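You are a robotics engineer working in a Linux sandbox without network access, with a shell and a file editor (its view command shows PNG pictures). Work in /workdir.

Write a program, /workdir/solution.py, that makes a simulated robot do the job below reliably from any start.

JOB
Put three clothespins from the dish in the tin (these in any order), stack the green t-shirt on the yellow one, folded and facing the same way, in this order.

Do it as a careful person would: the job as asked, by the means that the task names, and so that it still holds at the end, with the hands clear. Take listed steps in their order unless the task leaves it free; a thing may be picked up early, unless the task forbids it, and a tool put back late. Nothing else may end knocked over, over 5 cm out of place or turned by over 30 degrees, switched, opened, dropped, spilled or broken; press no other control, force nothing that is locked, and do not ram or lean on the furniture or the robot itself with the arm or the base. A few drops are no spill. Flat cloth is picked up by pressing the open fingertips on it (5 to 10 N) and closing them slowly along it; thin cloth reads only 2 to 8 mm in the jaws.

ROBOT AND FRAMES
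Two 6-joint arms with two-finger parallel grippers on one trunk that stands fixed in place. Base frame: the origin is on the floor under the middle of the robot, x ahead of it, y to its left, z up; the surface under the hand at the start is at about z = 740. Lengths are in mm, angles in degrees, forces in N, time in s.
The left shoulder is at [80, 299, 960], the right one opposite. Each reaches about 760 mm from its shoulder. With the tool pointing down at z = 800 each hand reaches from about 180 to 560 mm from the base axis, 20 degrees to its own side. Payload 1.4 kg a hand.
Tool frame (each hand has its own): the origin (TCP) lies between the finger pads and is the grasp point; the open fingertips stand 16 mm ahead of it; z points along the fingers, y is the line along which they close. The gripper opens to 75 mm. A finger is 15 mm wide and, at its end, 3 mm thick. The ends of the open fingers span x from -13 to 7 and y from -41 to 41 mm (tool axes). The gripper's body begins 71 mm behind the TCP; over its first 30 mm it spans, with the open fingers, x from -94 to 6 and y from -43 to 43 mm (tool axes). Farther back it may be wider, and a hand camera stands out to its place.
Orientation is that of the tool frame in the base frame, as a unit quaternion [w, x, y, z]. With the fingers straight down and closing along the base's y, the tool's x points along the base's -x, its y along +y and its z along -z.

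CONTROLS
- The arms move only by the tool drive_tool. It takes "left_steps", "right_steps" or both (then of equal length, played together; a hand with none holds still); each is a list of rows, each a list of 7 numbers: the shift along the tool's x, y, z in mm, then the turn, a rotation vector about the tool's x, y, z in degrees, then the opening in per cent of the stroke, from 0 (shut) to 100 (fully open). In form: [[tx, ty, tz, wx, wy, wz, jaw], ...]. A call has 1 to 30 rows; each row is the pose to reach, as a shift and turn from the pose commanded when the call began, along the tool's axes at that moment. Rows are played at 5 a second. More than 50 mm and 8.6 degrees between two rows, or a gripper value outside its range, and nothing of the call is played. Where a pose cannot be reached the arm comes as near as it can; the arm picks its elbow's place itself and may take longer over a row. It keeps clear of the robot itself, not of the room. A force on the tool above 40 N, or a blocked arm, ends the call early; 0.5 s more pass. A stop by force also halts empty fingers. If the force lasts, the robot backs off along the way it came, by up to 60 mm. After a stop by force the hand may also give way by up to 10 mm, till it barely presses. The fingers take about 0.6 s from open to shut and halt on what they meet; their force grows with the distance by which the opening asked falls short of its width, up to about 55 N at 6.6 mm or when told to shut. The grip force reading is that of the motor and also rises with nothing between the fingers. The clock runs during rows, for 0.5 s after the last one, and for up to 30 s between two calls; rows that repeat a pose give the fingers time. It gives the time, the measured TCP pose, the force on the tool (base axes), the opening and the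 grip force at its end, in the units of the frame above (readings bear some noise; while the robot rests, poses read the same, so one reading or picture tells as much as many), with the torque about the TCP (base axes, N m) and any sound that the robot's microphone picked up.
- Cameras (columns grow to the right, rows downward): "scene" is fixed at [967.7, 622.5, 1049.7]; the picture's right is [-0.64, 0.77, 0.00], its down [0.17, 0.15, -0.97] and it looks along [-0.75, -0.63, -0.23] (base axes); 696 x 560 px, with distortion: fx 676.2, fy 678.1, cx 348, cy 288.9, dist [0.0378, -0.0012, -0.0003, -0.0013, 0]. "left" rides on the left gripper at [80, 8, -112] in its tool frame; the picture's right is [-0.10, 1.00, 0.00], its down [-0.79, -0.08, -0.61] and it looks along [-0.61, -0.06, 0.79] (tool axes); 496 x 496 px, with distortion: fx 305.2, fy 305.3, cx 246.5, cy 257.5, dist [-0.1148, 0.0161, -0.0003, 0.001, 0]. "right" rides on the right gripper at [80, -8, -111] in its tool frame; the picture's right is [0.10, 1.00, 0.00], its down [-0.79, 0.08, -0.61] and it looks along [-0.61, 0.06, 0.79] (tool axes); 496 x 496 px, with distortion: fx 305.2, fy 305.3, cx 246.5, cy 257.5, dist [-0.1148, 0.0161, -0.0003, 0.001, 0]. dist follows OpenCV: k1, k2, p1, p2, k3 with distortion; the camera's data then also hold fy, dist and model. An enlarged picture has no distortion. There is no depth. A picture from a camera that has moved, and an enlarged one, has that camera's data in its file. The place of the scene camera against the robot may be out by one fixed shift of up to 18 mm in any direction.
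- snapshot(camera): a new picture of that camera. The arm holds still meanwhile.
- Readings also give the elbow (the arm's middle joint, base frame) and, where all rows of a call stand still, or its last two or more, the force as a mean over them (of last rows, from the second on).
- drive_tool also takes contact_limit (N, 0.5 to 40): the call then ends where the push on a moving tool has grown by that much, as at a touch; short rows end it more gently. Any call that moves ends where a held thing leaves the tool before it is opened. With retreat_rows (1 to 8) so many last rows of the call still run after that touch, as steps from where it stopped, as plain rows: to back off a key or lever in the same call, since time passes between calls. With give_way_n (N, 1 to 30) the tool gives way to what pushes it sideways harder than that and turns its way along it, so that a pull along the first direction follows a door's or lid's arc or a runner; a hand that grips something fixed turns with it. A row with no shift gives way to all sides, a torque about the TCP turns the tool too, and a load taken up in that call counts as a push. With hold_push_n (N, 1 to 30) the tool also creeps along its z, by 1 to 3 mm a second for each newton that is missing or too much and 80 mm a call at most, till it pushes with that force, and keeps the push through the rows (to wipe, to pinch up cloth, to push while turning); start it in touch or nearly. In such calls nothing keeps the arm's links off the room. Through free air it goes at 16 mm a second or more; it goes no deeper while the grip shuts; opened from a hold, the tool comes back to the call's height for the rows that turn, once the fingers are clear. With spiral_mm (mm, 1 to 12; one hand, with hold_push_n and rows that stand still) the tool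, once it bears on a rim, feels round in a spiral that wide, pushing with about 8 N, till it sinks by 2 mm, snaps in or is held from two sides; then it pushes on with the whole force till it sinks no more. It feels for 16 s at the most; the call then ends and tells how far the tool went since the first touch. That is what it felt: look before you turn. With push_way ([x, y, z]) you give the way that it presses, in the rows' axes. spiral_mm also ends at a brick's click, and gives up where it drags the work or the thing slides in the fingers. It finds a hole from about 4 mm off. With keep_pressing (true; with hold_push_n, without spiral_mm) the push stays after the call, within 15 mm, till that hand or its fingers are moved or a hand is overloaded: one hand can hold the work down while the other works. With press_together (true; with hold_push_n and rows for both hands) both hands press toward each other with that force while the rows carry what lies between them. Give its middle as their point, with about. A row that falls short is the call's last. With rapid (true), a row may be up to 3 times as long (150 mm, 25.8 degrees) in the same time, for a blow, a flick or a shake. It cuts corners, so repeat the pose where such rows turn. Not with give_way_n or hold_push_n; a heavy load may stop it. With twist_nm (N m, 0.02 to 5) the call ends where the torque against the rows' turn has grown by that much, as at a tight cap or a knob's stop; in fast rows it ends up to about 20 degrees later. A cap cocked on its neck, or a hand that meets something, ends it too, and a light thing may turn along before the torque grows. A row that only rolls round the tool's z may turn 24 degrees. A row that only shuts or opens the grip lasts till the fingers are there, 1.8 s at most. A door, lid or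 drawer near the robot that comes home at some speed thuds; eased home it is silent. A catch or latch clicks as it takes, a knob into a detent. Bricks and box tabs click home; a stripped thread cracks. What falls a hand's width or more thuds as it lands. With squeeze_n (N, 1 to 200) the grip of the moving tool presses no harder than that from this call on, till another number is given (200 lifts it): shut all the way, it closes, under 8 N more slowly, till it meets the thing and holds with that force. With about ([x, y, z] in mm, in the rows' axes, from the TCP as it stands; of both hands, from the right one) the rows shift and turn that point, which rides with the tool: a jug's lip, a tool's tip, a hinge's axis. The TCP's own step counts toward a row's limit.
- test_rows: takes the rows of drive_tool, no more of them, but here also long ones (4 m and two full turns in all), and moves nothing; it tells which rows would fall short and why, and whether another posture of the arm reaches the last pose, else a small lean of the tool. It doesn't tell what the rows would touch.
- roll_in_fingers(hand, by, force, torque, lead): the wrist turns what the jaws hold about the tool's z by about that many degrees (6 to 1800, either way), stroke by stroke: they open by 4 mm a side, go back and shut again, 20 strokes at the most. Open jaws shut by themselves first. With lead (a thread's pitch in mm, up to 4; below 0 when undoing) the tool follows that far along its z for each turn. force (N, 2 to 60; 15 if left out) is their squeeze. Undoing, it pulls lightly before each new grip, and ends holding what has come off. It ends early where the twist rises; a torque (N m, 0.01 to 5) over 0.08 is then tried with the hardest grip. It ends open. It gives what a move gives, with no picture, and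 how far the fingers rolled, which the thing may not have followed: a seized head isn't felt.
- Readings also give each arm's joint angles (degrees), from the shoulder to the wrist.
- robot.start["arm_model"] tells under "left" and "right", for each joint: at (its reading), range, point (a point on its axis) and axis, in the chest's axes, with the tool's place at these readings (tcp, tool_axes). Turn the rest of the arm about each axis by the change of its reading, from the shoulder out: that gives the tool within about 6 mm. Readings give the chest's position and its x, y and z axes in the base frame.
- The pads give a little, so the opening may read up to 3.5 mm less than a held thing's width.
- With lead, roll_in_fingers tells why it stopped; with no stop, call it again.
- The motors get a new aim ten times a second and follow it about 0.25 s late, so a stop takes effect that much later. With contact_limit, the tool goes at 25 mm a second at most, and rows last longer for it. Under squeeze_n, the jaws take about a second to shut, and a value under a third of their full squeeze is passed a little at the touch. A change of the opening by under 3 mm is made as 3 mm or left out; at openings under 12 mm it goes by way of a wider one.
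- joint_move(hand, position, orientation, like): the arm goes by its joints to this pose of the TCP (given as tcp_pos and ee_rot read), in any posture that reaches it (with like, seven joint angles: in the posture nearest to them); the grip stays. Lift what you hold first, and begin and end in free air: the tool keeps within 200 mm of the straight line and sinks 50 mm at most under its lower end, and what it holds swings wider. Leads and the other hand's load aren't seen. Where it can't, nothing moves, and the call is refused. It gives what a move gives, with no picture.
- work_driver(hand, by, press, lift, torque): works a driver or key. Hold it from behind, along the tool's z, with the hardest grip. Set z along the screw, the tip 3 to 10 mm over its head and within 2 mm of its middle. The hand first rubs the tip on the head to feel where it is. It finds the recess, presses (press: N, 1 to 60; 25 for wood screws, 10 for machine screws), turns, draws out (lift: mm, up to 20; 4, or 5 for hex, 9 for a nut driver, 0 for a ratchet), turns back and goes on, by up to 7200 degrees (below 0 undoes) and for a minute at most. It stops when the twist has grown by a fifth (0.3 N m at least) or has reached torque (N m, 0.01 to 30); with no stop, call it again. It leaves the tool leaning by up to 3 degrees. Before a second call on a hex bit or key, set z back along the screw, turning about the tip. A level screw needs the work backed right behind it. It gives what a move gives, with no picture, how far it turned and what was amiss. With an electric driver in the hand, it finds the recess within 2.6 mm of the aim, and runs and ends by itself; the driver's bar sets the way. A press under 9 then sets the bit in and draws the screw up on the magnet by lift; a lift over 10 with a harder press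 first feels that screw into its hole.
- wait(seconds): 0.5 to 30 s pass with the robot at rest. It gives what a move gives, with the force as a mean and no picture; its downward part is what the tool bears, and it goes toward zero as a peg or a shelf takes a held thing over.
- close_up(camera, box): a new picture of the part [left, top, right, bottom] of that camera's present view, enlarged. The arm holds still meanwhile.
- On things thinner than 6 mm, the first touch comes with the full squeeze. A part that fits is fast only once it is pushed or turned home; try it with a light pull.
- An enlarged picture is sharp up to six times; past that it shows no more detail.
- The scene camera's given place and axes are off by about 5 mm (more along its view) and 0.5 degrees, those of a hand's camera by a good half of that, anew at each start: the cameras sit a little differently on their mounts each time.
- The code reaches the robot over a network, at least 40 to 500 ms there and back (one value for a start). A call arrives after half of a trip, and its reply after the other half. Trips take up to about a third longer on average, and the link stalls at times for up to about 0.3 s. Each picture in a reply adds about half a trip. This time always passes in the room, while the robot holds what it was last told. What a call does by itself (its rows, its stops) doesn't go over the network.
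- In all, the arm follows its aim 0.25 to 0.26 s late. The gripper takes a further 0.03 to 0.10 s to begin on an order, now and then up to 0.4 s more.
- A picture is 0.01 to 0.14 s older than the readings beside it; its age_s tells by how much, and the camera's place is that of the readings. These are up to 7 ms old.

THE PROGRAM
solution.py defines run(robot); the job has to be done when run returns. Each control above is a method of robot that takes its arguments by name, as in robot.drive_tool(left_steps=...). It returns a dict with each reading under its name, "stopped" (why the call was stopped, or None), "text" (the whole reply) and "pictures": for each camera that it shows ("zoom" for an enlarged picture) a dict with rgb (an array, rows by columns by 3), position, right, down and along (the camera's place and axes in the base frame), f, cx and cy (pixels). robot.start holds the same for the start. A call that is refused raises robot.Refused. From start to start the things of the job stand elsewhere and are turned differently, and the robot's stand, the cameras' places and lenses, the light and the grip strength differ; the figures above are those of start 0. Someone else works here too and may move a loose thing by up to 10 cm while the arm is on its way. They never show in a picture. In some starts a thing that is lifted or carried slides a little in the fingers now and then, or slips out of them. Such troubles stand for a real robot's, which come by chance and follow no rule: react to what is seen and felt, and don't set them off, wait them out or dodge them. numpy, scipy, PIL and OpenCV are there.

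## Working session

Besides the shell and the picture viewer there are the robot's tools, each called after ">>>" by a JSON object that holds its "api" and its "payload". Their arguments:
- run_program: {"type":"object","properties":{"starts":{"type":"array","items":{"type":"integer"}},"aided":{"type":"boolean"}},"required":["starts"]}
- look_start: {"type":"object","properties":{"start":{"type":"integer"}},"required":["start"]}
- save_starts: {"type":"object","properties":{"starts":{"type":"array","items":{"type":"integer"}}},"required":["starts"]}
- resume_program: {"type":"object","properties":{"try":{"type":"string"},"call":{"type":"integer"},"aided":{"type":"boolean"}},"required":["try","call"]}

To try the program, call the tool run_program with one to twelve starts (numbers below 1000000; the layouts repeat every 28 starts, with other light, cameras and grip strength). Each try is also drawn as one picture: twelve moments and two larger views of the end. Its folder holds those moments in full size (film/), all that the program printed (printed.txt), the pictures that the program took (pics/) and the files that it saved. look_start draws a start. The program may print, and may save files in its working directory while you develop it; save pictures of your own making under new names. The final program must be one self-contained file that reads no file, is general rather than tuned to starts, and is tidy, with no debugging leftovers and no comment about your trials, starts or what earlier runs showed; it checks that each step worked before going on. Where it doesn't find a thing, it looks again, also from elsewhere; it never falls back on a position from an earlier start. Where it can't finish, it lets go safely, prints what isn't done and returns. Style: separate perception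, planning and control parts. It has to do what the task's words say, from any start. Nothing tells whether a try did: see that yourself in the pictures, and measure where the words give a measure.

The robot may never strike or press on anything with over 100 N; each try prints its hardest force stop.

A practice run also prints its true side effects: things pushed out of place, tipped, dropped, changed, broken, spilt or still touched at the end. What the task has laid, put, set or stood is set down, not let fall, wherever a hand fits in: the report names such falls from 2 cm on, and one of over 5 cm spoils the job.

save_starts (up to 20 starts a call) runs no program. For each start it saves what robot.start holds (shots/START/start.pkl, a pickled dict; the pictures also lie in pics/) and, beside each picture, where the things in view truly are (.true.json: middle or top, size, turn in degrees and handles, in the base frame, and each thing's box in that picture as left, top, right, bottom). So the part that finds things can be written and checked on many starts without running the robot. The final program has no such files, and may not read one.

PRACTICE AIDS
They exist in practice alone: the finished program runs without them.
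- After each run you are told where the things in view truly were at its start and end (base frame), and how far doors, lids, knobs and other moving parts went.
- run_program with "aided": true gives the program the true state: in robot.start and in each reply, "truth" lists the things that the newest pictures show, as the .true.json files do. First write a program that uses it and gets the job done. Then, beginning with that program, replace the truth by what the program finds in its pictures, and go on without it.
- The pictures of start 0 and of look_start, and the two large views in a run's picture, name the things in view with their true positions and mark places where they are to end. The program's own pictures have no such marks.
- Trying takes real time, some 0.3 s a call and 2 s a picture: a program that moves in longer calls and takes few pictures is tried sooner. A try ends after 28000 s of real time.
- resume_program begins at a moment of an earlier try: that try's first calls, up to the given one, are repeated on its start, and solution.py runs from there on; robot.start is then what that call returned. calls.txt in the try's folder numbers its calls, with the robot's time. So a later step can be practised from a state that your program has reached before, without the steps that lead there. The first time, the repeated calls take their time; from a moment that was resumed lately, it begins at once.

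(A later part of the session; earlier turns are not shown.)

```bash
cd /workdir; cat src/50_control.py src/55_skills.py
```

```text
# ----------------------------------------------------------------------------
# Control
# ----------------------------------------------------------------------------

STILL = 3   # rows of rest before a picture


class Arms:
    """Moves the hands along routes of steps and keeps the newest readings."""

    ROW_SHIFT, ROW_TURN, MOST_ROWS, ROWS_A_SECOND = 49.0, 8.4, 30, 5

    def __init__(self, robot):
        self.robot, self.readings = robot, robot.start
        self.aim = {hand: Step(*self.pose(hand), self.opening(hand)) for hand in HANDS}
        self.mount = {hand: self._camera_in_tool(hand, robot.start["pictures"][hand]) for hand in HANDS}
        self.swaying = set()    # hands that were seen to be slow in coming to rest
        self.stopped = set()    # hands whose aim is known only roughly since a stop

    def pose(self, hand):
        w, x, y, z = self.readings[hand + "_ee_rot"]
        return np.array(self.readings[hand + "_tcp_pos"], float), Rotation.from_quat([x, y, z, w]).as_matrix()

    def point(self, hand):
        return self.pose(hand)[0]

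    def opening(self, hand):
        return float(self.readings[hand + "_grip_width"])

    def _camera_in_tool(self, hand, picture):
        point, axes = self.pose(hand)
        return (np.array(picture["position"], float) - point) @ axes

    def view(self, hand):
        """A picture of a hand's camera, taken when that arm has come to rest."""
        if hand in self.swaying:
            self.readings = self.robot.wait(seconds=0.8)
        picture = self.robot.snapshot(camera=hand)["pictures"][hand]
        if hand not in self.swaying and np.linalg.norm(self._camera_in_tool(hand, picture) - self.mount[hand]) > 1.4:
            self.swaying.add(hand)
            return self.view(hand)
        if hand in self.stopped and self.aim[hand].opening > 0:
            self.stopped.remove(hand)
            self.aim[hand] = Step(*self.pose(hand), self.aim[hand].opening)
        return View(hand, picture, *self.pose(hand), self.readings[hand + "_joint angles"], self.opening(hand))

    def step(self, hand, shift=(0, 0, 0), opening=None):
        """The hand's present aim, shifted or with another opening."""
        aim = self.aim[hand]
        return Step(aim.point + shift, aim.axes, aim.opening if opening is None else opening)

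    def move(self, routes, speed=240.0, rest=0, **options):
        """Follows a route of steps with each hand, in time with one another."""
        rows = [{hand: self.aim[hand] for hand in routes}]
        for leg in zip(*routes.values()):
            goals = {hand: self._settled(hand, step) for hand, step in zip(routes, leg)}
            for row in self._between(rows[-1], goals, min(speed / self.ROWS_A_SECOND, self.ROW_SHIFT)):
                row = {hand: self._settled(hand, step) for hand, step in row.items()}
                rows += self._between(rows[-1], row, self.ROW_SHIFT)
        rows = rows[1:] + rows[-1:] * rest
        for first in range(0, len(rows), self.MOST_ROWS):
            self._play(rows[first:first + self.MOST_ROWS], options)

    @staticmethod
    def _settled(hand, step):
        return step._replace(axes=within_reach(hand, step.point, step.axes))

    def _between(self, starts, goals, stride):
        turns = {hand: tilt_and_roll(hand, starts[hand], goals[hand]) for hand in goals}
        count = int(np.ceil(max(max(np.linalg.norm(goals[hand].point - starts[hand].point) / stride,
                                    np.linalg.norm(turns[hand]) / self.ROW_TURN, 1.0) for hand in goals) - 1e-6))
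        return [{hand: Step(start.point + share * (goals[hand].point - start.point),
                            start.axes @ twist(share * turns[hand] * [1, 1, 0]) @ turn("z", share * turns[hand][2]),
                            start.opening + share * (goals[hand].opening - start.opening))
                 for hand, start in starts.items()} for share in np.arange(1, count + 1) / count]

    def _play(self, rows, options):
        steps = {}
        for hand in rows[0]:
            aim = self.aim[hand]
            steps[hand + "_steps"] = [
                [*((row[hand].point - aim.point) @ aim.axes).tolist(), *twist_between(aim.axes, row[hand].axes).tolist(),
                 float(np.clip(100 * row[hand].opening / STROKE, 0, 100))] for row in rows]
        self.readings = self.robot.drive_tool(**steps, **options)
        trouble = self.readings["stopped"] or next((key for key in self.readings if "out of reach" in key), None)
        if not trouble:
            self.aim.update(rows[-1])
            return
        for hand in HANDS:
            shut = self.aim[hand].opening == 0 and self.opening(hand) < 26
            self.aim[hand] = Step(*self.pose(hand), 0.0 if shut else self.opening(hand))
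        self.stopped.update(HANDS)
        raise Failure(f"a move was stopped: {trouble}")


class Worker:
    """The skills that the job is made of: looking, pinching, carrying and laying cloth."""

    LEAST_CLOTH = 0.8       # the thinnest grip that holds cloth

    def __init__(self, robot):
        self.arms = Arms(robot)
        self.troubles = (Failure, robot.Refused)
        self.scene = None

    # Looking

    def survey(self):
        """Looks over the table with both hands, from more places if something is not found."""
        views = [self.arms.view(hand) for hand in HANDS]
        for viewpoints in (FIRST_VIEWPOINTS, MORE_VIEWPOINTS):
            for pair in viewpoints:
                self.arms.move({hand: [looking(hand, *pose)] for hand, pose in zip(HANDS, pair)}, rest=STILL)
                views += [self.arms.view(hand) for hand in HANDS]
            self.scene = Scene(views)
            if not self.scene.missing():
                return
        raise Failure("not found: " + ", ".join(self.scene.missing()))

    def view(self, hand):
        return self.scene.calibration.apply(self.arms.view(hand))

    def view_from(self, hand, point, lean=0.0, yaw=None):
        self.arms.move({hand: [looking(hand, point, lean, yaw)]}, rest=STILL)
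        return self.scene.calibration.refine([self.arms.view(hand)])[0]

    def look_at_shirt(self, z=TABLE_Z + 5):
        """The shirt's silhouette, from over the lane and, where part of it is out of view, from further aside."""
        views = []
        for apart in (135, 300):
            for x, height, lean in ((290, 1060, 8), (480, 1050, 22)):
                self.arms.move({hand: [looking(hand, (x, self.scene.lane_middle() + SIDE[hand] * apart, height), lean, 0)]
                                for hand in HANDS}, rest=STILL)
                views += [self.arms.view(hand) for hand in HANDS]
            shirt = find_shirt(self.scene.calibration.refine(views, z), z)
            if shirt is not None and not (grown(shirt.mask, 3) & shirt.unseen).any():
                break
        if shirt is None:
            raise Failure("the green t-shirt is not to be seen")
        return shirt

    # Moving

    def level(self, hand, step):
        """The step to command so that the tool is truly turned as the step says."""
        joints = joint_angles(hand, step.point, step.axes)
        if joints is None:
            return step
        error = step.axes @ turn("z", SIDE[hand] * joints[-1]) @ self.scene.calibration.error[hand][:3]
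        return step._replace(axes=twist(error).T @ step.axes)

    def aside(self, hand):
        return looking(hand, (300, SIDE[hand] * max(SIDE[hand] * self.scene.lane_middle() + 400, 385), 1000))

    def make_room(self, working):
        for hand in HANDS:
            if hand not in working and np.linalg.norm(self.arms.aim[hand].point - self.aside(hand).point) > 5:
                self.arms.move({hand: [self.aside(hand)]})

    def holders(self):
        return [hand for hand in HANDS if self.arms.aim[hand].opening == 0 and self.arms.opening(hand) > self.LEAST_CLOTH]

    def carry(self, routes, **options):
        """Moves, and makes sure that nothing has slipped out of a hand."""
        before = self.holders()
        self.arms.move(routes, **options)
        if set(before) - set(self.holders()):
            raise Failure("the t-shirt slipped out of a hand")

    def carry_both(self, pairs, **options):
        self.carry({hand: [pair[hand] for pair in pairs] for hand in HANDS}, **options)

    def set_down(self, pairs, speed):
        """Carries the cloth down with both hands; to meet something just short of the end is no trouble."""
        try:
            self.carry_both(pairs, speed=speed)
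        except Failure:
            if any(np.linalg.norm(self.arms.point(hand) - step.point) > 25 for hand, step in pairs[-1].items()):
                raise

    def shut(self, routes):
        """Plays closing rows; cloth that gives way in the jaws may stop them, and then they are finished."""
        try:
            self.arms.move(routes)
        except Failure:
            self.arms.move({hand: [self.arms.step(hand, UP * dz, 0.0) for dz in (-3, 0, -3, 0)] for hand in routes})

    # Cloth on the table

    def pinch(self, wishes, shirt, thickness=4.0):
        """Pinches up the cloth with each hand, aimed by a look from close above, and gives the places.

        A hand that catches no cloth tries once more, further in and lower.
        """
        pinches = {hand: plan_pinch(hand, wish, self.scene) for hand, wish in wishes.items()}
        if None in pinches.values():
            raise Failure("a hand does not reach its place on the t-shirt")
        self.make_room(wishes)
        for further, heights in ((0, (115, HOVER)), (12, (HOVER,))):
            empty, goals = [hand for hand in wishes if hand not in self.holders()], {}
            self.arms.move({hand: [hovering(self.level(hand, pinches[hand].step), height) for height in heights]
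                            for hand in empty}, rest=STILL)
            for hand in empty:
                wish = wishes[hand]
                *shift, sag = shirt.shift_in(self.view(hand), wish.start, wish.z + thickness)
                wish = wish._replace(start=wish.start + shift + wish.inward * further)
                pinches[hand] = plan_pinch(hand, wish, self.scene) or pinches[hand]
                goals[hand] = shifted(self.level(hand, pinches[hand].step), UP * (0 if further else max(0.8 * sag - 4, 0)))
            self.press_and_close(goals, further / 4)
            if set(wishes) <= set(self.holders()):
                return {hand: pinch.spot for hand, pinch in pinches.items()}
        raise Failure("a pinch caught no cloth")

    def press_and_close(self, goals, harder):
        """Presses the open fingertips on the cloth and closes them along it; a stretched arm is softer and is aimed deeper."""
        arms, routes = self.arms, {}
        depth = {hand: np.interp(np.linalg.norm(goal.point[:2] - arm_base(hand)), (230, 480), (0.5, 5.5)) + harder
                 for hand, goal in goals.items()}
        try:
            arms.move({hand: [shifted(goal, UP * height) for height in (42, 24, 8, -depth[hand])] for hand, goal in goals.items()})
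        except Failure:
            if any(arms.point(hand)[2] > goal.point[2] + 20 for hand, goal in goals.items()):
                raise
        for hand, goal in goals.items():
            ease = UP * np.clip(arms.point(hand)[2] - arms.aim[hand].point[2] - max(depth[hand], 3), -4, 20)
            rub = goal.axes[:, 0] * [1.3, 1.3, 0]
            routes[hand] = [arms.step(hand, ease + rub * (-1) ** k, goal.opening * max(1 - k / 3, 0)) for k in range(1, 6)]
            routes[hand].append(arms.step(hand, ease + UP * 12, 0.0))
        self.shut(routes)

    def let_go(self, sweeps, opening=30.0):
        """Opens each hand a little, sweeps it off the cloth and draws it up and back."""
        arms, routes = self.arms, {}
        for hand, sweep in sweeps.items():
            sweep, back = at_height(sweep, 0), arms.aim[hand].axes[:, 2] * [-1, -1, 0]
            sweep[0] = max(sweep[0], min(TRUNK_FRONT + 35 - arms.aim[hand].point[0], -5))
            routes[hand] = [arms.step(hand, shift, opening) for shift in (
                unit(sweep) * 3, unit(sweep) * 6, sweep * 0.6 + UP, sweep + UP * 2,
                sweep * 1.1 + UP * 32, sweep / 2 + UP * 170 + back * 90)]
        arms.move(routes)

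    def fold_over(self, shifts, rise, end, sweep, opening, last_axes=None, last_shift=0.0):
        """Carries the pinched cloth over in an arc, shifts it on the way down, and lets go."""
        routes = {}
        for hand, shift in shifts.items():
            start = self.arms.aim[hand]
            tips = start.point + TIP_AHEAD * start.axes[:, 2]
            turning = np.zeros(3) if last_axes is None else twist_between(start.axes, last_axes[hand])
            routes[hand] = []
            for phase in np.linspace(0, np.pi, 8)[1:]:
                share = (1 - np.cos(phase)) / 4 + phase / np.pi / 2
                height = rise * np.linalg.norm(shift) / 2 * np.sin(phase) + end * share
                spot = tips[:2] + shift * share + last_shift * share ** 3
                routes[hand].append(tips_at(spot, tips[2] + height, start.axes @ twist(turning * share)))
        self.carry(routes, speed=170)
        self.let_go({hand: unit(shift) * sweep for hand, shift in shifts.items()}, opening)

    def push_pile(self, shift):
        """Slides the pile sideways with the open fingers of the right hand."""
        hand, box = "right", self.scene.pile
        way = box.axes()[1] * np.sign(shift @ box.axes()[1])
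        start = box.middle - way * (box.size[1] / 2 + 7)
        stops = (start - way * 35, start + shift)
        poses = (tool_axes(angle_of(-way), lean) for lean in range(-8, 40, 2))
        axes = next((axes for axes in poses if all(is_free(hand, tips_at(stop, TABLE_Z + 8, axes), []) for stop in stops)), None)
        if axes is None:
            raise Failure("the pile is out of reach")

        def at(spot, height):
            return self.level(hand, tips_at(spot, TABLE_Z + height, axes, STROKE))

        self.make_room([hand])
        self.arms.move({hand: [at(stops[0], 190), at(stops[0], 60)]})
        self.arms.move({hand: [at(stops[0], 8), at(start - way * 5, 8), at(stops[1], 8)]}, speed=70, rest=1)
        self.arms.move({hand: [at(stops[1] - way * 25, 10), at(stops[1] - way * 30, 190)]})
        self.scene.pile = box._replace(middle=box.middle + shift)

    # Cloth in the air

    def abreast(self, middle, z, gap, lean, roll=0.0, yaw=0.0):
        """Steps for both shut hands, side by side; roll turns them toward each other."""
        return {hand: holding(hand, at_height(middle + heading(yaw + 90) * SIDE[hand] * gap / 2, z), lean, SIDE[hand] * roll)
                for hand in HANDS}

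    def carry_abreast(self, stations, **options):
        self.carry_both([self.abreast(*station) for station in stations], **options)

    def lift(self, middle, gap):
        """Raises both pinches clear of the table and brings the hands abreast."""
        goals = self.abreast(middle, 1000, gap, 30)
        ways = {hand: at_height(goals[hand].point - self.arms.aim[hand].point, 0) for hand in HANDS}
        self.carry({hand: [self.arms.step(hand, way * 0.03 + UP * 45), self.arms.step(hand, way * 0.3 + UP * 110), goals[hand]]
                    for hand, way in ways.items()})

    def stretch(self, middle, z, gap, lean, roll=0.0):
        """Draws the hands apart till the cloth holds them back; gives the gap at which it is just taut."""
        while gap < 560:
            self.carry_abreast([(middle, z, gap, lean, roll)])
            reached = self.arms.point("left")[1] - self.arms.point("right")[1]
            if gap - reached > 8.5:
                return reached - min(gap - reached, 16) / 3
            gap += 24
        raise Failure("the t-shirt does not come taut")

    def hanging_spot(self, hand):
        return np.array([450.0, np.clip(self.scene.lane_middle(), -50, 50) + 70 * SIDE[hand]])

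    def hang_up(self, hand, wish, shirt):
        """Lifts the shirt by one pinch, with the hand rolled so that the cloth hangs free of it."""
        inward = at_height(shirt.middle - self.pinch({hand: wish}, shirt)[hand], 0)
        roll = np.clip(-angle_of(inward @ self.arms.aim[hand].axes), -108, 108)
        spot, length = self.hanging_spot(hand), 300 if shirt.area < 60000 else 440
        self.carry({hand: [self.arms.step(hand, inward * 0.4 + UP * 150),
                           holding(hand, at_height((shirt.middle + spot) / 2, 850 + length * 0.7), 45, roll / 2),
                           holding(hand, at_height(spot, 980 + length), 80, roll)]})

    def find_lowest(self, holder):
        """Brings the hanging shirt's end before the free hand's camera; gives its height."""
        hand, spot = OTHER[holder], self.hanging_spot(holder)
        self.carry({hand: [facing(hand, spot, 1000, 330, 65)]}, rest=STILL)
        for _ in range(3):
            low = lowest_height(self.view(hand), self.arms.point(holder))
            if low is not None and low < 1090:
                height = np.clip(low, 915, 1030)
                if height != low:
                    self.carry({holder: [self.arms.step(holder, UP * (height - low))]}, speed=160, rest=2)
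                return height
            self.carry({holder: [self.arms.step(holder, -UP * 100)]}, speed=160, rest=3)
        raise Failure("no t-shirt is seen to hang from the hand")

    def take_lowest(self, holder):
        """Takes the hanging shirt's lowest corner with the free hand; gives the distance between the hands."""
        hand, spot, height = OTHER[holder], self.hanging_spot(holder), self.find_lowest(holder)
        for further in (0, 10, 20):
            views = []
            for swing in (-35, 28, 0):
                self.carry({hand: [facing(hand, spot, height, 280, 75, swing)]}, rest=STILL)
                views.append(self.view(hand))
            corner = lowest_corner(views, self.arms.point(holder), height, 24 + further)
            if corner is None:
                continue
            grip = self.level(hand, Step(corner, tool_axes(bearing(hand, corner), 98), STROKE))
            ahead = grip.axes[:, 2]
            grip = shifted(grip, ahead * further / 2)
            self.carry({hand: [shifted(grip, ahead * -90), shifted(grip, ahead * 4)]}, speed=130, rest=1)
            self.shut({hand: [shifted(grip, ahead * (6, 4)[k % 2], opening) for k, opening in enumerate((50, 25, 0, 0, 0))]})
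            if hand in self.holders():
                return np.linalg.norm(self.arms.point(holder) - corner)
            self.carry({hand: [shifted(grip, ahead * distance) for distance in (-4, -10, -100)]})
        raise Failure("the t-shirt's lowest corner was not caught")

    def lay_toward(self, gap, depth, near, far=None, roll=0.0):
        """Sets the hanging shirt's end down at a far spot of the lane and draws the hands toward the robot."""
        right, left = np.add(self.scene.lane(), (40, -55))
        narrow = min(gap, left - right)
        y = np.clip(0 if far is None else far[1], right + narrow / 2, left - narrow / 2)
        far_x, far_y = (near + depth + 20, y) if far is None else far
        stations = [(far_x + 30, depth + 100, 80, 0), (far_x + 25, depth + 45, 75, 0), (far_x, depth, 70, 0),
                    (near + 110, 145, 30, 0.35), (near + 30, 75, 10, 0.9), (near, 32, 0, 1)]
        self.set_down([self.abreast(np.array([x, far_y + (y - far_y) * done]), TABLE_Z + height, gap + (narrow - gap) * done,
                                    lean, roll * (1 - done / 2)) for x, height, lean, done in stations], 200)
        self.let_go({hand: (-10, 0) for hand in HANDS}, 36.0)

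    def lay_away(self, gap, bed):
        """Lowers a shirt that hangs by its hem past the table's near edge and draws it over that edge onto its bed."""
        along, ends = at_height(bed.axes()[0], 0), plan_hem_down(self.scene, bed, gap)
        pairs = [self.abreast(bed.place(ahead, 0), TABLE_Z + height, gap, lean, 0, yaw)
                 for ahead, height, lean, yaw in ((-12, 440, 45, 0), (-12, 330, 35, 0), (110, 270, 35, bed.yaw))]
        pairs += [{hand: shifted(end, UP * above - along * short) for hand, end in ends.items()}
                  for short, above in ((170, 153), (55, 38), (0, 0))]
        self.set_down(pairs, 200)
        self.let_go({hand: along[:2] * 7 for hand in HANDS})

    def recover(self):
        """Frees the hands after a trouble; where setting down fails too, each hand opens and rises by itself."""
        for _ in range(2):
            try:
                return self.put_down()
            except self.troubles as trouble:
                print(f"Could not set down: {trouble}.")
        for hand in HANDS:
            try:
                self.arms.move({hand: [self.arms.step(hand, UP * 3, 50), self.aside(hand)]}, speed=120)
            except self.troubles as trouble:
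                print(f"The {hand} hand is not clear: {trouble}.")

    def put_down(self):
        """Sets down whatever the hands hold, in the lane, and lifts them."""
        arms, holders = self.arms, self.holders()
        for hand in set(HANDS) - set(holders):
            arms.move({hand: [arms.step(hand, UP * 3, 40), arms.step(hand, UP * max(960 - arms.aim[hand].point[2], 6), 40)]})
        if not holders:
            return
        self.make_room(holders)
        if any(arms.aim[hand].point[2] > TABLE_Z + 50 for hand in holders):
            middle = np.array([470.0, self.scene.lane_middle()])
            high = max(1000.0, *(arms.aim[hand].point[2] for hand in holders))
            stations = [self.abreast(middle, z, 200 * (len(holders) - 1), lean) for z, lean in ((high, 50), (TABLE_Z + 80, 10))]
            arms.move({hand: [station[hand] for station in stations] for hand in holders}, speed=180)
        self.let_go({hand: (-10, 0) for hand in holders}, 50.0)
```

```bash
cd /workdir; cat src/60_job.py; cat exp/dev.py; cat tools/mk.sh
```

```text
# ----------------------------------------------------------------------------
# The job's steps
# ----------------------------------------------------------------------------

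class PinJob:
    """Moves three pins into the tin."""

    COUNT = 3

    def __init__(self, worker):
        self.worker, self.arms, self.scene = worker, worker.arms, worker.scene
        self.taken = np.zeros((0, 2))   # the places in the tin that pins cover, along and across it

    def do(self):
        placed = 0
        for attempt in range(5 * self.COUNT):
            try:
                inside = self.count()
                pins = [] if min(inside, placed) >= self.COUNT else self.find_loose_pins()
                if not pins:
                    break
                self.move(pins[(attempt - placed) // 2 % len(pins)])
                placed += 1
            except self.worker.troubles as trouble:
                print(f"Trying again: {trouble}.")
                self.back_off()
        else:
            inside = self.count()
        self.find_dish()
        if inside < self.COUNT - (placed >= self.COUNT):
            raise Failure("not all three clothespins are seen in the tin")

    def view_over(self, spot):
        self.worker.make_room(["left"])
        return self.worker.view_from("left", at_height(spot - [42, 0], 965), 0, 0)

    def count(self):
        """How many pins are seen in the tin; a pin covers about 0.6 of its box."""
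        view = self.view_over(self.scene.tin.middle)
        self.find_tin(view)
        self.taken = covered_in_tin(view, self.scene.tin)
        return round(len(self.taken) * CELL ** 2 / (0.6 * np.prod(PIN.size)))

    def loose_pins(self, view):
        return [pin for pin in find_pins(view) if self.scene.tin.distance(pin.middle) > 0]

    def find_loose_pins(self):
        """Pins outside of the tin, nearest first; looks at the dish, and then all round it."""
        tin, dish = self.scene.tin.middle, self.scene.dish.middle
        for spot in (dish, tin, (tin + dish) / 2 - [0, 170], (tin + dish) / 2 + [0, 150]):
            loose = self.loose_pins(self.view_over(spot))
            if loose:
                break
        return sorted(loose, key=lambda pin: pin.middle[0])

    def find_dish(self):
        """Brings the dish's place up to date; gripping pins may have dragged it."""
        known = self.scene.dish
        self.scene.dish = find_slab([self.view_over(known.middle)], "blue", DISH, around(known.middle, 140), 0.2) or known

    def find_tin(self, view):
        """Brings the tin's place up to date, with new views if it does not seem to be where it was."""
        known, hand = self.scene.tin, view.hand
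        tin = find_container([view], TIN, around(known.middle, 130), 0.3)
        if tin is None or np.linalg.norm(tin.middle - known.middle) > 12 or abs(wrap(tin.yaw - known.yaw, 180)) > 10:
            views = []
            for offset, yaw in (((10, 70), -30), ((-40, 0), 0), ((10, -70), 30)):
                pose = looking(hand, at_height(known.middle + offset, 950), 0, yaw)
                self.arms.move({hand: [pose._replace(opening=self.arms.aim[hand].opening)]}, rest=STILL)
                views.append(self.worker.view(hand))
            tin = find_container(views, TIN, around(known.middle, 160), 0.55)
        if tin is None:
            raise Failure("the tin is not to be seen")
        self.scene.tin = tin._replace(yaw=known.yaw + wrap(tin.yaw - known.yaw, 180))

    def move(self, pin):
        hand, grip, pin = self.aim_at(pin)
        arms, overhang = self.arms, (pin.middle - (grip.point + TIP_AHEAD * grip.axes[:, 2])[:2]) @ grip.axes[:2, 0]
        arms.move({hand: [shifted(grip, UP * 30)]})
        arms.move({hand: [shifted(grip, UP * -3)]}, speed=70, rest=1)
        rise = arms.point(hand)[2] - grip.point[2]
        if rise > 13:
            raise Failure("a finger came down on a clothespin")
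        grip = shifted(grip, UP * max(rise - 0.5, -2), 0.0)
        arms.move({hand: [shifted(grip, grip.axes[:, 0] * (k % 2) * 1.5) for k in range(1, 9)]}, squeeze_n=30)
        over = shifted(self.worker.level(hand, plan_pin_place(hand, self.scene.tin, self.taken, overhang)), UP * 76)
        lifted = shifted(grip, UP * (36 if self.scene.tin.distance(pin.middle) > 70 else 60))
        arms.move({hand: [lifted, lifted._replace(axes=over.axes)]}, speed=150)
        self.check_grip(hand)
        arms.move({hand: [over._replace(point=at_height(lifted.point, over.point[2])), over]}, speed=180, rest=STILL)
        self.find_tin(self.worker.view(hand))
        place = self.worker.level(hand, plan_pin_place(hand, self.scene.tin, self.taken, overhang))
        arms.move({hand: [shifted(place, UP * 58), shifted(place, UP * 20)]}, speed=110, rest=1)
        self.check_grip(hand)
        if arms.point(hand)[2] > place.point[2] + 26:
            raise Failure("the clothespin did not go into the tin")
        arms.move({hand: [place]}, speed=50, rest=1)
        opening = arms.opening(hand) + 11
        arms.move({hand: [shifted(place, UP * dz, opening) for dz in (1.5, 0, 1.5, 25, 100)]}, squeeze_n=200)

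    def aim_at(self, pin):
        """Hovers over a pin till a look from there finds it under the fingers; gives the hand, its grip and the pin."""
        hand, grip = plan_pin_grip(pin, self.scene.tin, [])
        for _ in range(4):
            self.worker.make_room([hand])
            self.arms.move({hand: [shifted(self.worker.level(hand, grip), UP * 95, STROKE)]}, rest=STILL)
            seen = sorted(self.loose_pins(self.worker.view(hand)), key=lambda other: np.linalg.norm(other.middle - pin.middle))
            if not seen:
                break
            hovering, expected, pin = hand, pin, seen[0]
            hand, grip = plan_pin_grip(pin, self.scene.tin, seen[1:])
            if hand == hovering and np.linalg.norm(pin.middle - expected.middle) < 25:
                return hand, self.worker.level(hand, grip), pin
        raise Failure("a clothespin is not where it was")

    def check_grip(self, hand):
        if not 6 < self.arms.opening(hand) < 27:
            raise Failure("the hand holds no clothespin")

    def back_off(self):
        """Sets down a pin that is still held, on the free table, and lifts the hands."""
        arms = self.arms
        for hand in self.worker.holders():
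            spot = np.array([self.scene.tin.middle[0] + 60, self.scene.lane()[1] - 60])
            down = self.worker.level(hand, tips_at(spot, TABLE_Z + 4, tool_axes(bearing(hand, spot))))
            arms.move({hand: [arms.step(hand, UP * 70), shifted(down, UP * 90), down]}, speed=100)
        arms.move({hand: [arms.step(hand, UP * dz, max(arms.opening(hand), 30)) for dz in (2, 0, max(900 - arms.aim[hand].point[2], 2))]
                   for hand in HANDS}, squeeze_n=200)


# A fold along the shirt: where it lies, how far its flap is drawn toward the collar, and how the hand goes about it.
SideFold = namedtuple("SideFold", "half_width back opening inset rise sweep")


class ShirtJob:
    """Spreads the green shirt face down, folds it and lays it on the pile."""

    CORNER_FOLD = SideFold(half_width=76, back=0, opening=28, inset=6, rise=0.9, sweep=22)
    SLEEVE_FOLD = SideFold(half_width=88, back=30, opening=36, inset=12, rise=0.65, sweep=45)
    HEM_SHORT = 103.0   # the strip's length less the way of the hands that fold it
    MOST_STEPS, MOST_FOLDS = 60, 5
    STEPS_FOR_A_FOLD = 16   # a stack is not taken apart with fewer steps left

    def __init__(self, worker):
        self.worker, self.arms, self.scene = worker, worker.arms, worker.scene
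        self.bed, self.hem_spot, self.home = plan_bed(self.scene), plan_hem_spot(self.scene), None
        self.holds, self.pick_ups, self.folds = [], 0, 0

    def do(self):
        troubles_in_a_row = 0
        for steps_left in range(self.MOST_STEPS, 0, -1):
            try:
                self.return_pile()
                shirt, afresh = self.worker.look_at_shirt(), troubles_in_a_row >= 2
                flat = None if afresh else self.ready_to_fold(shirt)
                if flat is None:
                    self.spread(shirt, afresh)
                else:
                    self.holds = []
                    self.fold_hem(self.fold_sides(shirt, flat), flat.yaw)
                    fault = self.stack(flat.yaw)
                    if fault is None or self.folds >= self.MOST_FOLDS or steps_left < self.STEPS_FOR_A_FOLD:
                        break
                    print(f"Folding again: {fault}.")
                troubles_in_a_row = 0
            except self.worker.troubles as trouble:
                print(f"Trying again: {trouble}.")
                troubles_in_a_row += 1
                self.worker.recover()
        else:
            fault = "the green t-shirt is not folded and stacked"
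        self.return_pile()
        if fault is not None:
            raise Failure(fault)

    # Spreading

    def ready_to_fold(self, shirt):
        """The shirt's place if it lies flat and face down on its bed, else None."""
        flat, misfit = fit_flat(shirt, 0, (self.bed.yaw,))
        body_misfit = fit_flat(shirt, 270, (flat.yaw,))[1]
        patience = 1 + 0.15 * max(self.holds.count("hem") - 1, 0)
        on_bed = abs(flat.yaw - self.bed.yaw) < 12 and np.linalg.norm(flat.collar - self.bed.collar) < 50
        if on_bed and misfit < 10 * patience and body_misfit < 7 * patience and shirt.print_area() < 500:
            return flat
        return None

    def spread(self, shirt, afresh):
        """Lifts the shirt by the best hold that it offers and lays it out; starts afresh where that leads nowhere."""
        worker, bed = self.worker, self.bed
        hold = None if afresh else plan_hold(shirt, self.scene, self.holds[-1] if self.holds else None)
        name, wishes = hold or (None, None)
        if name is None or len(self.holds) >= 10 or self.holds[-3:] == [name] * 3:
            name, wishes = None, plan_pick_up(shirt, self.scene, self.pick_ups % 3)
            self.holds, self.pick_ups = [], self.pick_ups + 1
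        self.holds.append(name)
        middle = np.array([470.0, np.clip(self.scene.lane_middle(), -70, 70)])
        if len(wishes) == 1:
            (holder, wish), = wishes.items()
            worker.hang_up(holder, wish, shirt)
            length = worker.take_lowest(holder)
            gap = np.clip(0.75 * length, 200, 330)
            worker.carry_abreast([(middle, 1270, gap, 80, 80)])
            worker.lay_toward(worker.stretch(middle, 1270, max(gap, length - 20), 80, 80), 310, 320, roll=80)
        elif name == "hem":
            worker.pinch(wishes, shirt)
            worker.lift(bed.place(260, 0), 220)
            worker.carry_abreast([(bed.place(110, 0), 1190, 220, 45)])
            gap = worker.stretch(bed.place(110, 0), 1190, 235, 45)
            if gap < 318:
                worker.lay_away(gap, bed)
            else:
                self.holds[-1] = "side"
                worker.lay_toward(gap, 310, 320)
        else:
            worker.pinch(wishes, shirt)
            worker.lift(middle, 260)
            worker.carry_abreast([(middle, 1250, 280, 75)])
            gap = worker.stretch(middle, 1250, 300, 75)
            worker.lay_toward(gap, *((300, 305, self.hem_spot) if name == "sleeves" else (310, 320)))

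    # Folding

    def fold_sides(self, shirt, flat):
        """Folds in the corners of the hem, then the sleeves, which those folds draw toward the hem; gives the strip."""
        along, across = flat.axes()
        hem = shirt.edge(shirt.section(flat.place(370, 0), across)[0], along) - along * 22
        for hand in HANDS:
            self.fold_in(hand, shirt, flat, hem, self.CORNER_FOLD)
        shirt = self.worker.look_at_shirt()
        neck = flat.place(0, find_neck(shirt, flat))
        chest = hem + unit(neck - hem) * 283
        chest += across * ((neck - chest) @ across) / 2
        for hand in HANDS:
            self.fold_in(hand, shirt, flat, chest, self.SLEEVE_FOLD)
        return self.fold_in_again(flat, hem, chest)

    def fold_in_again(self, flat, hem, chest):
        """Looks at the strip, and folds in a corner or a sleeve that lies open."""
        along, across = flat.axes()
        strip = self.worker.look_at_shirt(TABLE_Z + 10)
        for _ in range(2):
            changed = False
            for hand in HANDS:
                tip = strip.tip(across * SIDE[hand])
                ahead = min((tip - hem) @ along, 0)
                middle = hem + (chest - hem) * ahead / ((chest - hem) @ along)
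                fold = self.CORNER_FOLD._replace(back=ahead) if ahead > -130 else self.SLEEVE_FOLD._replace(back=0)
                if (tip - middle) @ across * SIDE[hand] > fold.half_width + 42:
                    self.fold_in(hand, strip, flat, middle, fold)
                    changed = True
            if not changed:
                break
            strip = self.worker.look_at_shirt(TABLE_Z + 10)
        return strip

    def fold_in(self, hand, shirt, flat, middle, fold):
        """Folds in the edge that lies abreast of a place on the shirt's middle line; a look at the strip checks it later."""
        along, outward = flat.axes() * [[1], [SIDE[hand]]]
        wish = Wish(shirt.edge(middle, outward) - outward * fold.inset, -outward, 60, fold.opening, flat.yaw, 25)
        try:
            travel = 2 * ((self.worker.pinch({hand: wish}, shirt)[hand] - middle) @ outward - fold.half_width) - 16
            self.worker.fold_over({hand: -outward * max(travel, 30)}, fold.rise, 6, fold.sweep, fold.opening * 2 / 3,
                                  last_shift=-along * fold.back)
        except self.worker.troubles as trouble:
            print(f"A side may lie open: {trouble}.")
            self.worker.recover()

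    def fold_hem(self, strip, yaw):
        """Folds the strip's hem up to the middle of its shoulders."""
        worker, along, across = self.worker, heading(yaw), heading(yaw + 90)
        box = strip.box(yaw)
        (chest, width), (hem, _) = (strip.section(box.place(share * box.size[0], 0), across) for share in (-0.3, 0.42))
        if not (150 < width < 215 and box.size[1] < 235 and box.size[0] > 380):
            raise Failure("the t-shirt's sides are not folded in")
        outward = {hand: unit(along + across * SIDE[hand]) for hand in HANDS}
        spots = worker.pinch({hand: Wish(strip.tip(way) - way * 20, -unit(along + way), 56, 46.0, yaw - SIDE[hand] * 55, 10,
                                         (45, 48, 51, 42, 39)) for hand, way in outward.items()}, strip, 10)
        deeper = {hand: np.clip(box.size[0] / 2 - 20 - box.local(spot)[0], 0, 20) for hand, spot in spots.items()}
        worker.fold_over({hand: unit(chest - hem) * (box.size[0] - self.HEM_SHORT - 2 * deeper[hand]) for hand in HANDS},
                         0.65, 14, 45, 24.0, {hand: tool_axes(yaw - SIDE[hand] * 80, 36) for hand in HANDS})

    # Stacking

    def stack(self, yaw):
        """Lays the packet on the pile; tells what is not neat about it there, or gives None."""
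< truncated lines 287-297 >
...ket's length."""
        along, across = heading(yaw), heading(yaw + 90)
        middle, width = packet.section(packet.edge(packet.middle, along) - along * 30, across)
        length = packet.box(yaw).size[0]
        if not (135 < width < 220 and 195 < length < 262):
            raise Failure("the t-shirt is not folded to size")
        gap = max(width - 38, 118)
        return {hand: packet.edge(middle + across * SIDE[hand] * gap / 2, along) - along * 12 for hand in HANDS}, length

    def fetch_pile(self, gap, length):
        """Finds the pile and slides it within reach; tells whether it had to be slid."""
        for pushes in range(4):
            self.find_pile()
            shift = plan_pile_shift(self.scene.pile, gap - 10, length)
            if not shift.any():
                return pushes > 0
            self.worker.push_pile(shift + unit(shift) * 10)
        raise Failure("the pile does not come within reach")

    def return_pile(self):
        """Slides the pile back to where it stood; tells whether it had to be slid."""
        way_home = np.zeros(2) if self.home is None else self.home - self.scene.pile.middle
        if abs(way_home @ self.scene.pile.axes()[1]) < 20:
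            return False
        self.worker.push_pile(way_home + unit(way_home) * 2)
        return True

    def views_of_pile(self):
        self.worker.make_room(["right"])
        pile = self.scene.pile
        return [self.worker.view_from("right", at_height(pile.place(along, across), z), 0, pile.yaw + yaw)
                for along, across, z, yaw in ((-75, 0, 1000, 0), (40, 70, 970, -25), (110, 0, 930, 0), (40, -70, 970, 25))]

    def find_pile(self):
        pile = find_slab(self.views_of_pile(), "yellow", PILE, around(self.scene.pile.middle, 200), 0.3)
        if pile is None:
            raise Failure("the yellow t-shirt is not to be seen")
        self.scene.pile = pile
        if self.home is None:
            self.home = pile.middle

    def turn_onto_pile(self, packet, spots, yaw, length):
        """Lifts the packet by the corners of its fold, and lays it on the pile with its front up."""
        worker, pile = self.worker, self.scene.pile
        inward = {hand: heading(yaw - 90 * SIDE[hand]) for hand in HANDS}
        spots = worker.pinch({hand: Wish(spots[hand], way, 16, 50.0, angle_of(way), 0, FOLD_LEANS)
                              for hand, way in inward.items()}, packet, 15)
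        middle, gap = (spots["left"] + spots["right"]) / 2, np.linalg.norm(spots["left"] - spots["right"])
        worker.carry_both([hold_fold(middle - heading(yaw) * back, TABLE_Z + height, yaw, gap)
                           for back, height in ((35, 90), (100, 190), (135, 255), (115, 305))], speed=150)
        worker.set_down(plan_lay_on_pile(pile, gap, length), 120)
        worker.let_go({hand: -heading(pile.yaw) * 22 for hand in HANDS}, 30.0)

    def look_at_stack(self):
        views = self.views_of_pile()
        shirt = find_shirt(views, self.scene.pile.top + 12)
        if shirt is None or self.scene.pile.distance(shirt.middle) > 0:
            raise Failure("the green t-shirt is not on the pile")
        return shirt, views

    def check_stack(self):
        """Tells what is not neat about the stack, or gives None; a pile that was fetched is slid home and checked again.

        The first folds have to keep well within the limits.
        """
        limit = 0.82 if self.folds <= 2 else 0.95
        shirt, views = self.look_at_stack()
        edges = (edge_error(shirt, self.scene.pile, views) / NEAT_WITHIN, "does not lie on the pile's edges")
        offset = self.scene.pile.middle - shirt.middle
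        share, fault = max(edges, *shape_faults(shirt, self.scene.pile.yaw))
        for _ in range(3):
            if share > limit or not self.return_pile():
                break
            shirt, _ = self.look_at_stack()
            self.scene.pile = self.scene.pile._replace(middle=shirt.middle + offset)
            share, fault = max(shape_faults(shirt, self.scene.pile.yaw))
        return f"the green t-shirt {fault}" if share > limit else None


def run(robot):
    worker = Worker(robot)
    try:
        worker.survey()
    except worker.troubles as trouble:
        print(f"Nothing is done: {trouble}.")
        return
    for job in (PinJob, ShirtJob):
        try:
            job(worker).do()
        except worker.troubles as trouble:
            print(f"Not done: {trouble}.")
            worker.recover()
    try:
        worker.make_room([])
    except worker.troubles as trouble:
        print(f"The hands are not clear: {trouble}.")


# ---- development harness ----
import pickle, time, builtins, traceback, sys
np.set_printoptions(precision=1, suppress=True, linewidth=200)
CAP = [1750]
_LOG = open('log.txt', 'w'); _R = [None]; _N = [0]
def log(*a): builtins.print(*a, file=_LOG, flush=True)
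def print(*a): log('PRINT', *a); builtins.print(f'[{_R[0].n}]', *a)
def who(k=2): return sys._getframe(k).f_code.co_name
def tr():
    t = _R[0].truth.get('green t-shirt')
    return t and {k: t.get(k) for k in ('own_corners', 'neck', 'lies_open', 'top_z')}
class Recorder:
    def __init__(s, robot):
        s.robot, s.start, s.Refused, s.calls, s.last = robot, robot.start, robot.Refused, [], robot.start
        s.truth = {t['name']: t for t in robot.start.get('truth', [])}; s.t0 = time.time(); s.n = 0
        pickle.dump({k: v for k, v in robot.start.items() if k != 'pictures'}, open('start.pkl', 'wb'))
    def __getattr__(s, name):
        def call(**kw):
            if s.last['time_s'] - s.start['time_s'] > CAP[0]: raise RuntimeError('time cap')
            try: rep = getattr(s.robot, name)(**kw)
            except s.Refused as e: log('REFUSED', name, e); raise
            s.n += 1
            for t in rep.get('truth', []): s.truth[t['name']] = t
            if 'left_tcp_pos' in rep:
                s.last = rep; st = [f.name for f in traceback.extract_stack() if f.name not in ('move', '_play', 'call', 'carry', 'carry_abreast', 'carry_both', 'set_down', 'wrapped')][-2:]
                log(f"#{s.n} t={rep['time_s']} real={time.time()-s.t0:.0f} {'/'.join(st)} r{max([len(v) for k, v in kw.items() if k.endswith('_steps')] + [0])}",
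                    *[f"{h[0].upper()} {np.array(rep[h+'_tcp_pos']).round()} w{rep[h+'_grip_width']} F{np.linalg.norm(rep[h+'_wrist_force']):.0f}" for h in HANDS if h + '_steps' in kw], rep['stopped'] or '')
            s.calls.append((name, kw, {k: v for k, v in rep.items() if k != 'pictures'},
                            {c: {k: v for k, v in p.items() if k != 'rgb'} for c, p in rep.get('pictures', {}).items()}))
            return rep
        return call
    def dump(s): pickle.dump(s.calls, open('log.pkl', 'wb'))
def ortho(views, z=745):
    acc, wt = 0, 0
    for v in views:
        L = from_above(v, np.dstack([cv2.distanceTransform(v.clear.astype(np.uint8), cv2.DIST_L2, 3).clip(0, 25) / 25, v.rgb]), z)
        w = L[..., 0] * np.exp(-np.linalg.norm(GRID - v.position[:2], axis=-1) / 25.)
        acc = acc + L[..., 1:] * w[..., None]; wt = wt + w
    return np.ascontiguousarray((acc / np.maximum(wt, 1e-30)[..., None])[..., ::-1].astype(np.uint8))
def after(owner, name, hook):
    old = owner[name] if isinstance(owner, dict) else getattr(owner, name)
    def wrapped(*a, **k):
        r = old(*a, **k)
        try: hook(r, *a, **k)
        except Exception: log('hook', name, traceback.format_exc()[-400:])
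        return r
    owner.__setitem__(name, wrapped) if isinstance(owner, dict) else setattr(owner, name, wrapped)
_TOP = {}
def _save_top(): cv2.imwrite(_TOP['file'], _TOP['im'][::-1, ::-1][60:380, _TOP['c'] - 160:_TOP['c'] + 160])
def _mark(p, c=(0, 255, 255)):
    if _TOP: cv2.drawMarker(_TOP['im'], tuple(int(x) for x in grid_cells(np.array(p)[:2])), c, cv2.MARKER_CROSS, 8, 1); _save_top()
def _on_shirt(sil, views, z):
    if sil is None: return log('LOOK none')
    tag = [f.name for f in traceback.extract_stack() if f.name not in ('wrapped', 'look_at_shirt', 'look_at_stack', '_on_shirt')][-1]
    _N[0] += 1; im = ortho(views, z); t = tr()
    cv2.polylines(im, [grid_cells(sil.outline).astype(np.int32)], True, (255, 255, 255), 1)
    if t and t['own_corners']:
        for p, c in zip(t['own_corners'] + [t['neck']], [(255, 0, 0), (255, 200, 0), (0, 0, 255), (255, 0, 255), (0, 0, 0)]):
            cv2.circle(im, tuple(int(c) for c in grid_cells(np.array(p[:2]))), 3, c, 1)
    _TOP.update(im=im, file=f'top{_N[0]:02d}_{tag}.jpg', c=int(np.clip(660 - grid_cells(sil.middle)[0], 160, 500))); _save_top()
    pickle.dump(dict(mask=np.packbits(sil.mask), emblem=np.packbits(sil.emblem), unseen=np.packbits(sil.unseen), truth=t, n=_R[0].n), open(f'top{_N[0]:02d}_{tag}.pkl', 'wb'))
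    log('LOOK', _N[0], tag, 'call', _R[0].n, 'area', round(sil.area), 'middle', sil.middle, 'emblem', sil.emblem.sum() * 4, t)
def _on_flat(r, shirt, start=0, yaws=()):
    log('FLAT', start, len(yaws), r[0].collar, round(r[0].yaw), round(r[1], 1))
def _on_corner(p, views, holder, height, depth):
    ims = []; log('CORNER', p, 'holder', holder, tr())
    for v in views:
        im = np.ascontiguousarray(v.rgb[..., ::-1]); m = shirt_masks(v)[0]; im[m & ~shrunk(m, 1)] = 255
        if p is not None: cv2.circle(im, tuple(int(c) for c in v.pixels(p)), 6, (0, 0, 255), 2)
        ims.append(cv2.resize(im[::-1, ::-1], (330, 330), interpolation=cv2.INTER_AREA))
    _N[0] += 1; cv2.imwrite(f'air{_N[0]:02d}.jpg', np.hstack(ims))
_SCENE = []
def peek(tag, p, half=170, cam='scene'):
    r = _R[0]
    if cam == 'scene':
        if not _SCENE: _SCENE.append(r.snapshot(camera='scene')['pictures']['scene'])
        c = _SCENE[0]
    else: c = r.snapshot(camera=cam)['pictures'][cam]
    l = (np.array(p, float) - c['position']) @ np.column_stack([c['right'], c['down'], c['along']]); H, W = c['rgb'].shape[:2]
    q = l[:2] / l[2]; q = q * (1 + c['dist'][0] * q @ q)
    u, v = q * c['f'] + [c['cx'], c['cy']]; rad = min(half / l[2] * c['f'], W / 2 - 2)
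    u, v = np.clip(u, rad, W - rad), np.clip(v, rad * .75, H - rad * .75)
    im = r.close_up(camera=cam, box=[int(u - rad), int(v - .75 * rad), int(u + rad), int(v + .75 * rad)])['pictures']['zoom']['rgb']
    _N[0] += 1; cv2.imwrite(f'z{_N[0]:02d}_{tag}.jpg', im[..., ::-1] if cam == 'scene' else im[::-1, ::-1, ::-1])
def final_views(job):
    a = job.arms; pile = job.scene.pile
    for k, (dx, dy, z, lean, yaw) in enumerate([(-60, 0, 1010, 0, 0), (0, 200, 900, 30, -90)]):
        a.move({'right': [Step(at_height(pile.place(dx, dy), z), tool_axes(pile.yaw + yaw, lean), STROKE)]}, rest=1)
        peek(f'pile{k}', at_height(pile.middle, 795), 175, 'right')
    log('FINAL', _R[0].truth.get('green t-shirt'), _R[0].truth.get('folded yellow t-shirt'))
def variant(k):
    log('VARIANT', k)
def _on_shape(r, shirt, yaw):
    box = min((shirt.box(yaw + more) for more in range(-10, 11)), key=lambda box: np.prod(box.size))
    log('SHAPE', np.array([100 * s for s, _ in r]).round(), box.size, 'turn', round(box.yaw - yaw), 'jut', round(shirt.jutting(box.yaw), 1), 'fill', round(shirt.area / np.prod(box.size), 2), 'print', shirt.print_area(), box.local(GRID[shirt.emblem].mean(0)))
def _on_edge(r, shirt, pile, views):
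    box = shirt.box(pile.yaw); log('EDGE', round(r, 1), pile.local(box.middle) - [PILE_MIDDLE, 0], box.size, 'pile', pile.middle, pile.yaw)
def instrument():
    G = globals()
    after(G, 'find_shirt', _on_shirt); after(G, 'fit_flat', _on_flat); after(G, 'lowest_corner', _on_corner)
    after(G, 'lowest_height', lambda r, v, h: log('LOW', r, h))
    after(G, 'plan_bed', lambda r, s: log('BED', r))
    after(G, 'find_pins', lambda r, v: log('PINS', [(p.middle, round(p.yaw)) for p in r], [(t['centre'], t['yaw']) for t in _R[0].calls[-1][2].get('truth', []) if t['name'] == 'clothespin']))
    after(G, 'covered_in_tin', lambda r, v, t: log('INSIDE', round(len(r) / 210.6, 2))); after(G, 'plan_pin_place', lambda r, h, t, k, o: log('PLACE', t.local(r.point), r.point[2], round(o, 1)))
    after(G, 'fit_outline', lambda r, *a: log('FIT', r[0].size, r[0].middle, r[0].yaw, round(r[1], 2)))
    after(Worker, 'survey', lambda r, w: (log('CAL', w.scene.calibration.error, w.scene.calibration.table, 'lane', w.scene.lane(), _R[0].truth), pickle.dump(
        dict({n: getattr(w.scene, n) and tuple(getattr(w.scene, n)) for n in ('tin', 'dish', 'pile', 'basket')}, table=w.scene.calibration.table, error=w.scene.calibration.error, colour=w.scene.calibration.table_colour), open('scene.pkl', 'wb'))))
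    after(Worker, 'stretch', lambda r, *a: log('TAUT', round(r), tr()))
    after(Worker, 'take_lowest', lambda r, *a: log('LENGTH', round(r)))
    def on_shift(r, sil, v, spot, z):
        im = np.ascontiguousarray(v.rgb[..., ::-1]); near = sil.outline[np.linalg.norm(sil.outline - spot, axis=1) < 90][::3]
        for d, c in ((0, (255, 0, 0)), (r, (255, 255, 255))):
            for p in v.pixels(np.column_stack([near, np.full(len(near), z)]) + d): cv2.circle(im, tuple(int(x) for x in p), 1, c, -1)
        cv2.drawMarker(im, tuple(int(x) for x in v.pixels(at_height(spot, z) + r)), (0, 255, 255), cv2.MARKER_CROSS, 10, 1)
        cv2.imwrite(f'hov{_R[0].n:03d}.jpg', im[::-1, ::-1][130:, 60:-60]); log('HOVER', v.hand, spot, r)
    after(Silhouette, 'shift_in', on_shift)
    old = Worker.press_and_close
    def wrapped(self, goals, harder):
        for h, g in goals.items(): p = (g.point + 16 * g.axes[:, 2])[:2]; _mark(p); log('PINCH', h, p, round(np.degrees(np.arccos(-g.axes[2, 2]))), harder)
        return old(self, goals, harder)
    Worker.press_and_close = wrapped
    after(G, 'plan_hold', lambda r, *a: log('HOLD', r and r[0]))
    after(G, 'shape_faults', _on_shape); after(G, 'edge_error', _on_edge); after(G, 'find_neck', lambda r, s, f: log('NECK', round(r), tr() and round((tr()['neck'][:2] - f.collar) @ f.axes()[1])))
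    after(G, 'plan_pile_shift', lambda r, p, g, L: log('SHIFT', r, p.middle, p.yaw, g, L, _R[0].truth.get('folded yellow t-shirt')))
    def on_carry(r, w, routes, **k):
        if 'turn_onto_pile' in [f.name for f in traceback.extract_stack()] and w.arms.point('left')[2] > 950:
            peek('hang', (w.arms.point('left') + w.arms.point('right')) / 2 - [0, 0, 110], 200)
    after(Worker, 'carry', on_carry)
    after(Worker, 'survey', lambda r, w: log('SWAY', w.arms.swaying)); after(ShirtJob, 'check_stack', lambda r, j: log('CHECK', r, 'SWAY', j.arms.swaying))
    variant(int(__import__('os').getcwd().split('start')[-1].split('_')[0]))
    after(ShirtJob, 'check_stack', lambda r, j, *a: final_views(j))
_run = run
def run(robot):
    rec = _R[0] = Recorder(robot); instrument()
    try: globals().get('go', _run)(rec)
    except Exception: log(traceback.format_exc()); builtins.print(traceback.format_exc()[-300:])
    finally: rec.dump()
#!/bin/bash
cd /workdir; cat src/[0-9]*.py "$@" > solution.py; python3 -c "import ast;ast.parse(open('solution.py').read())"
```

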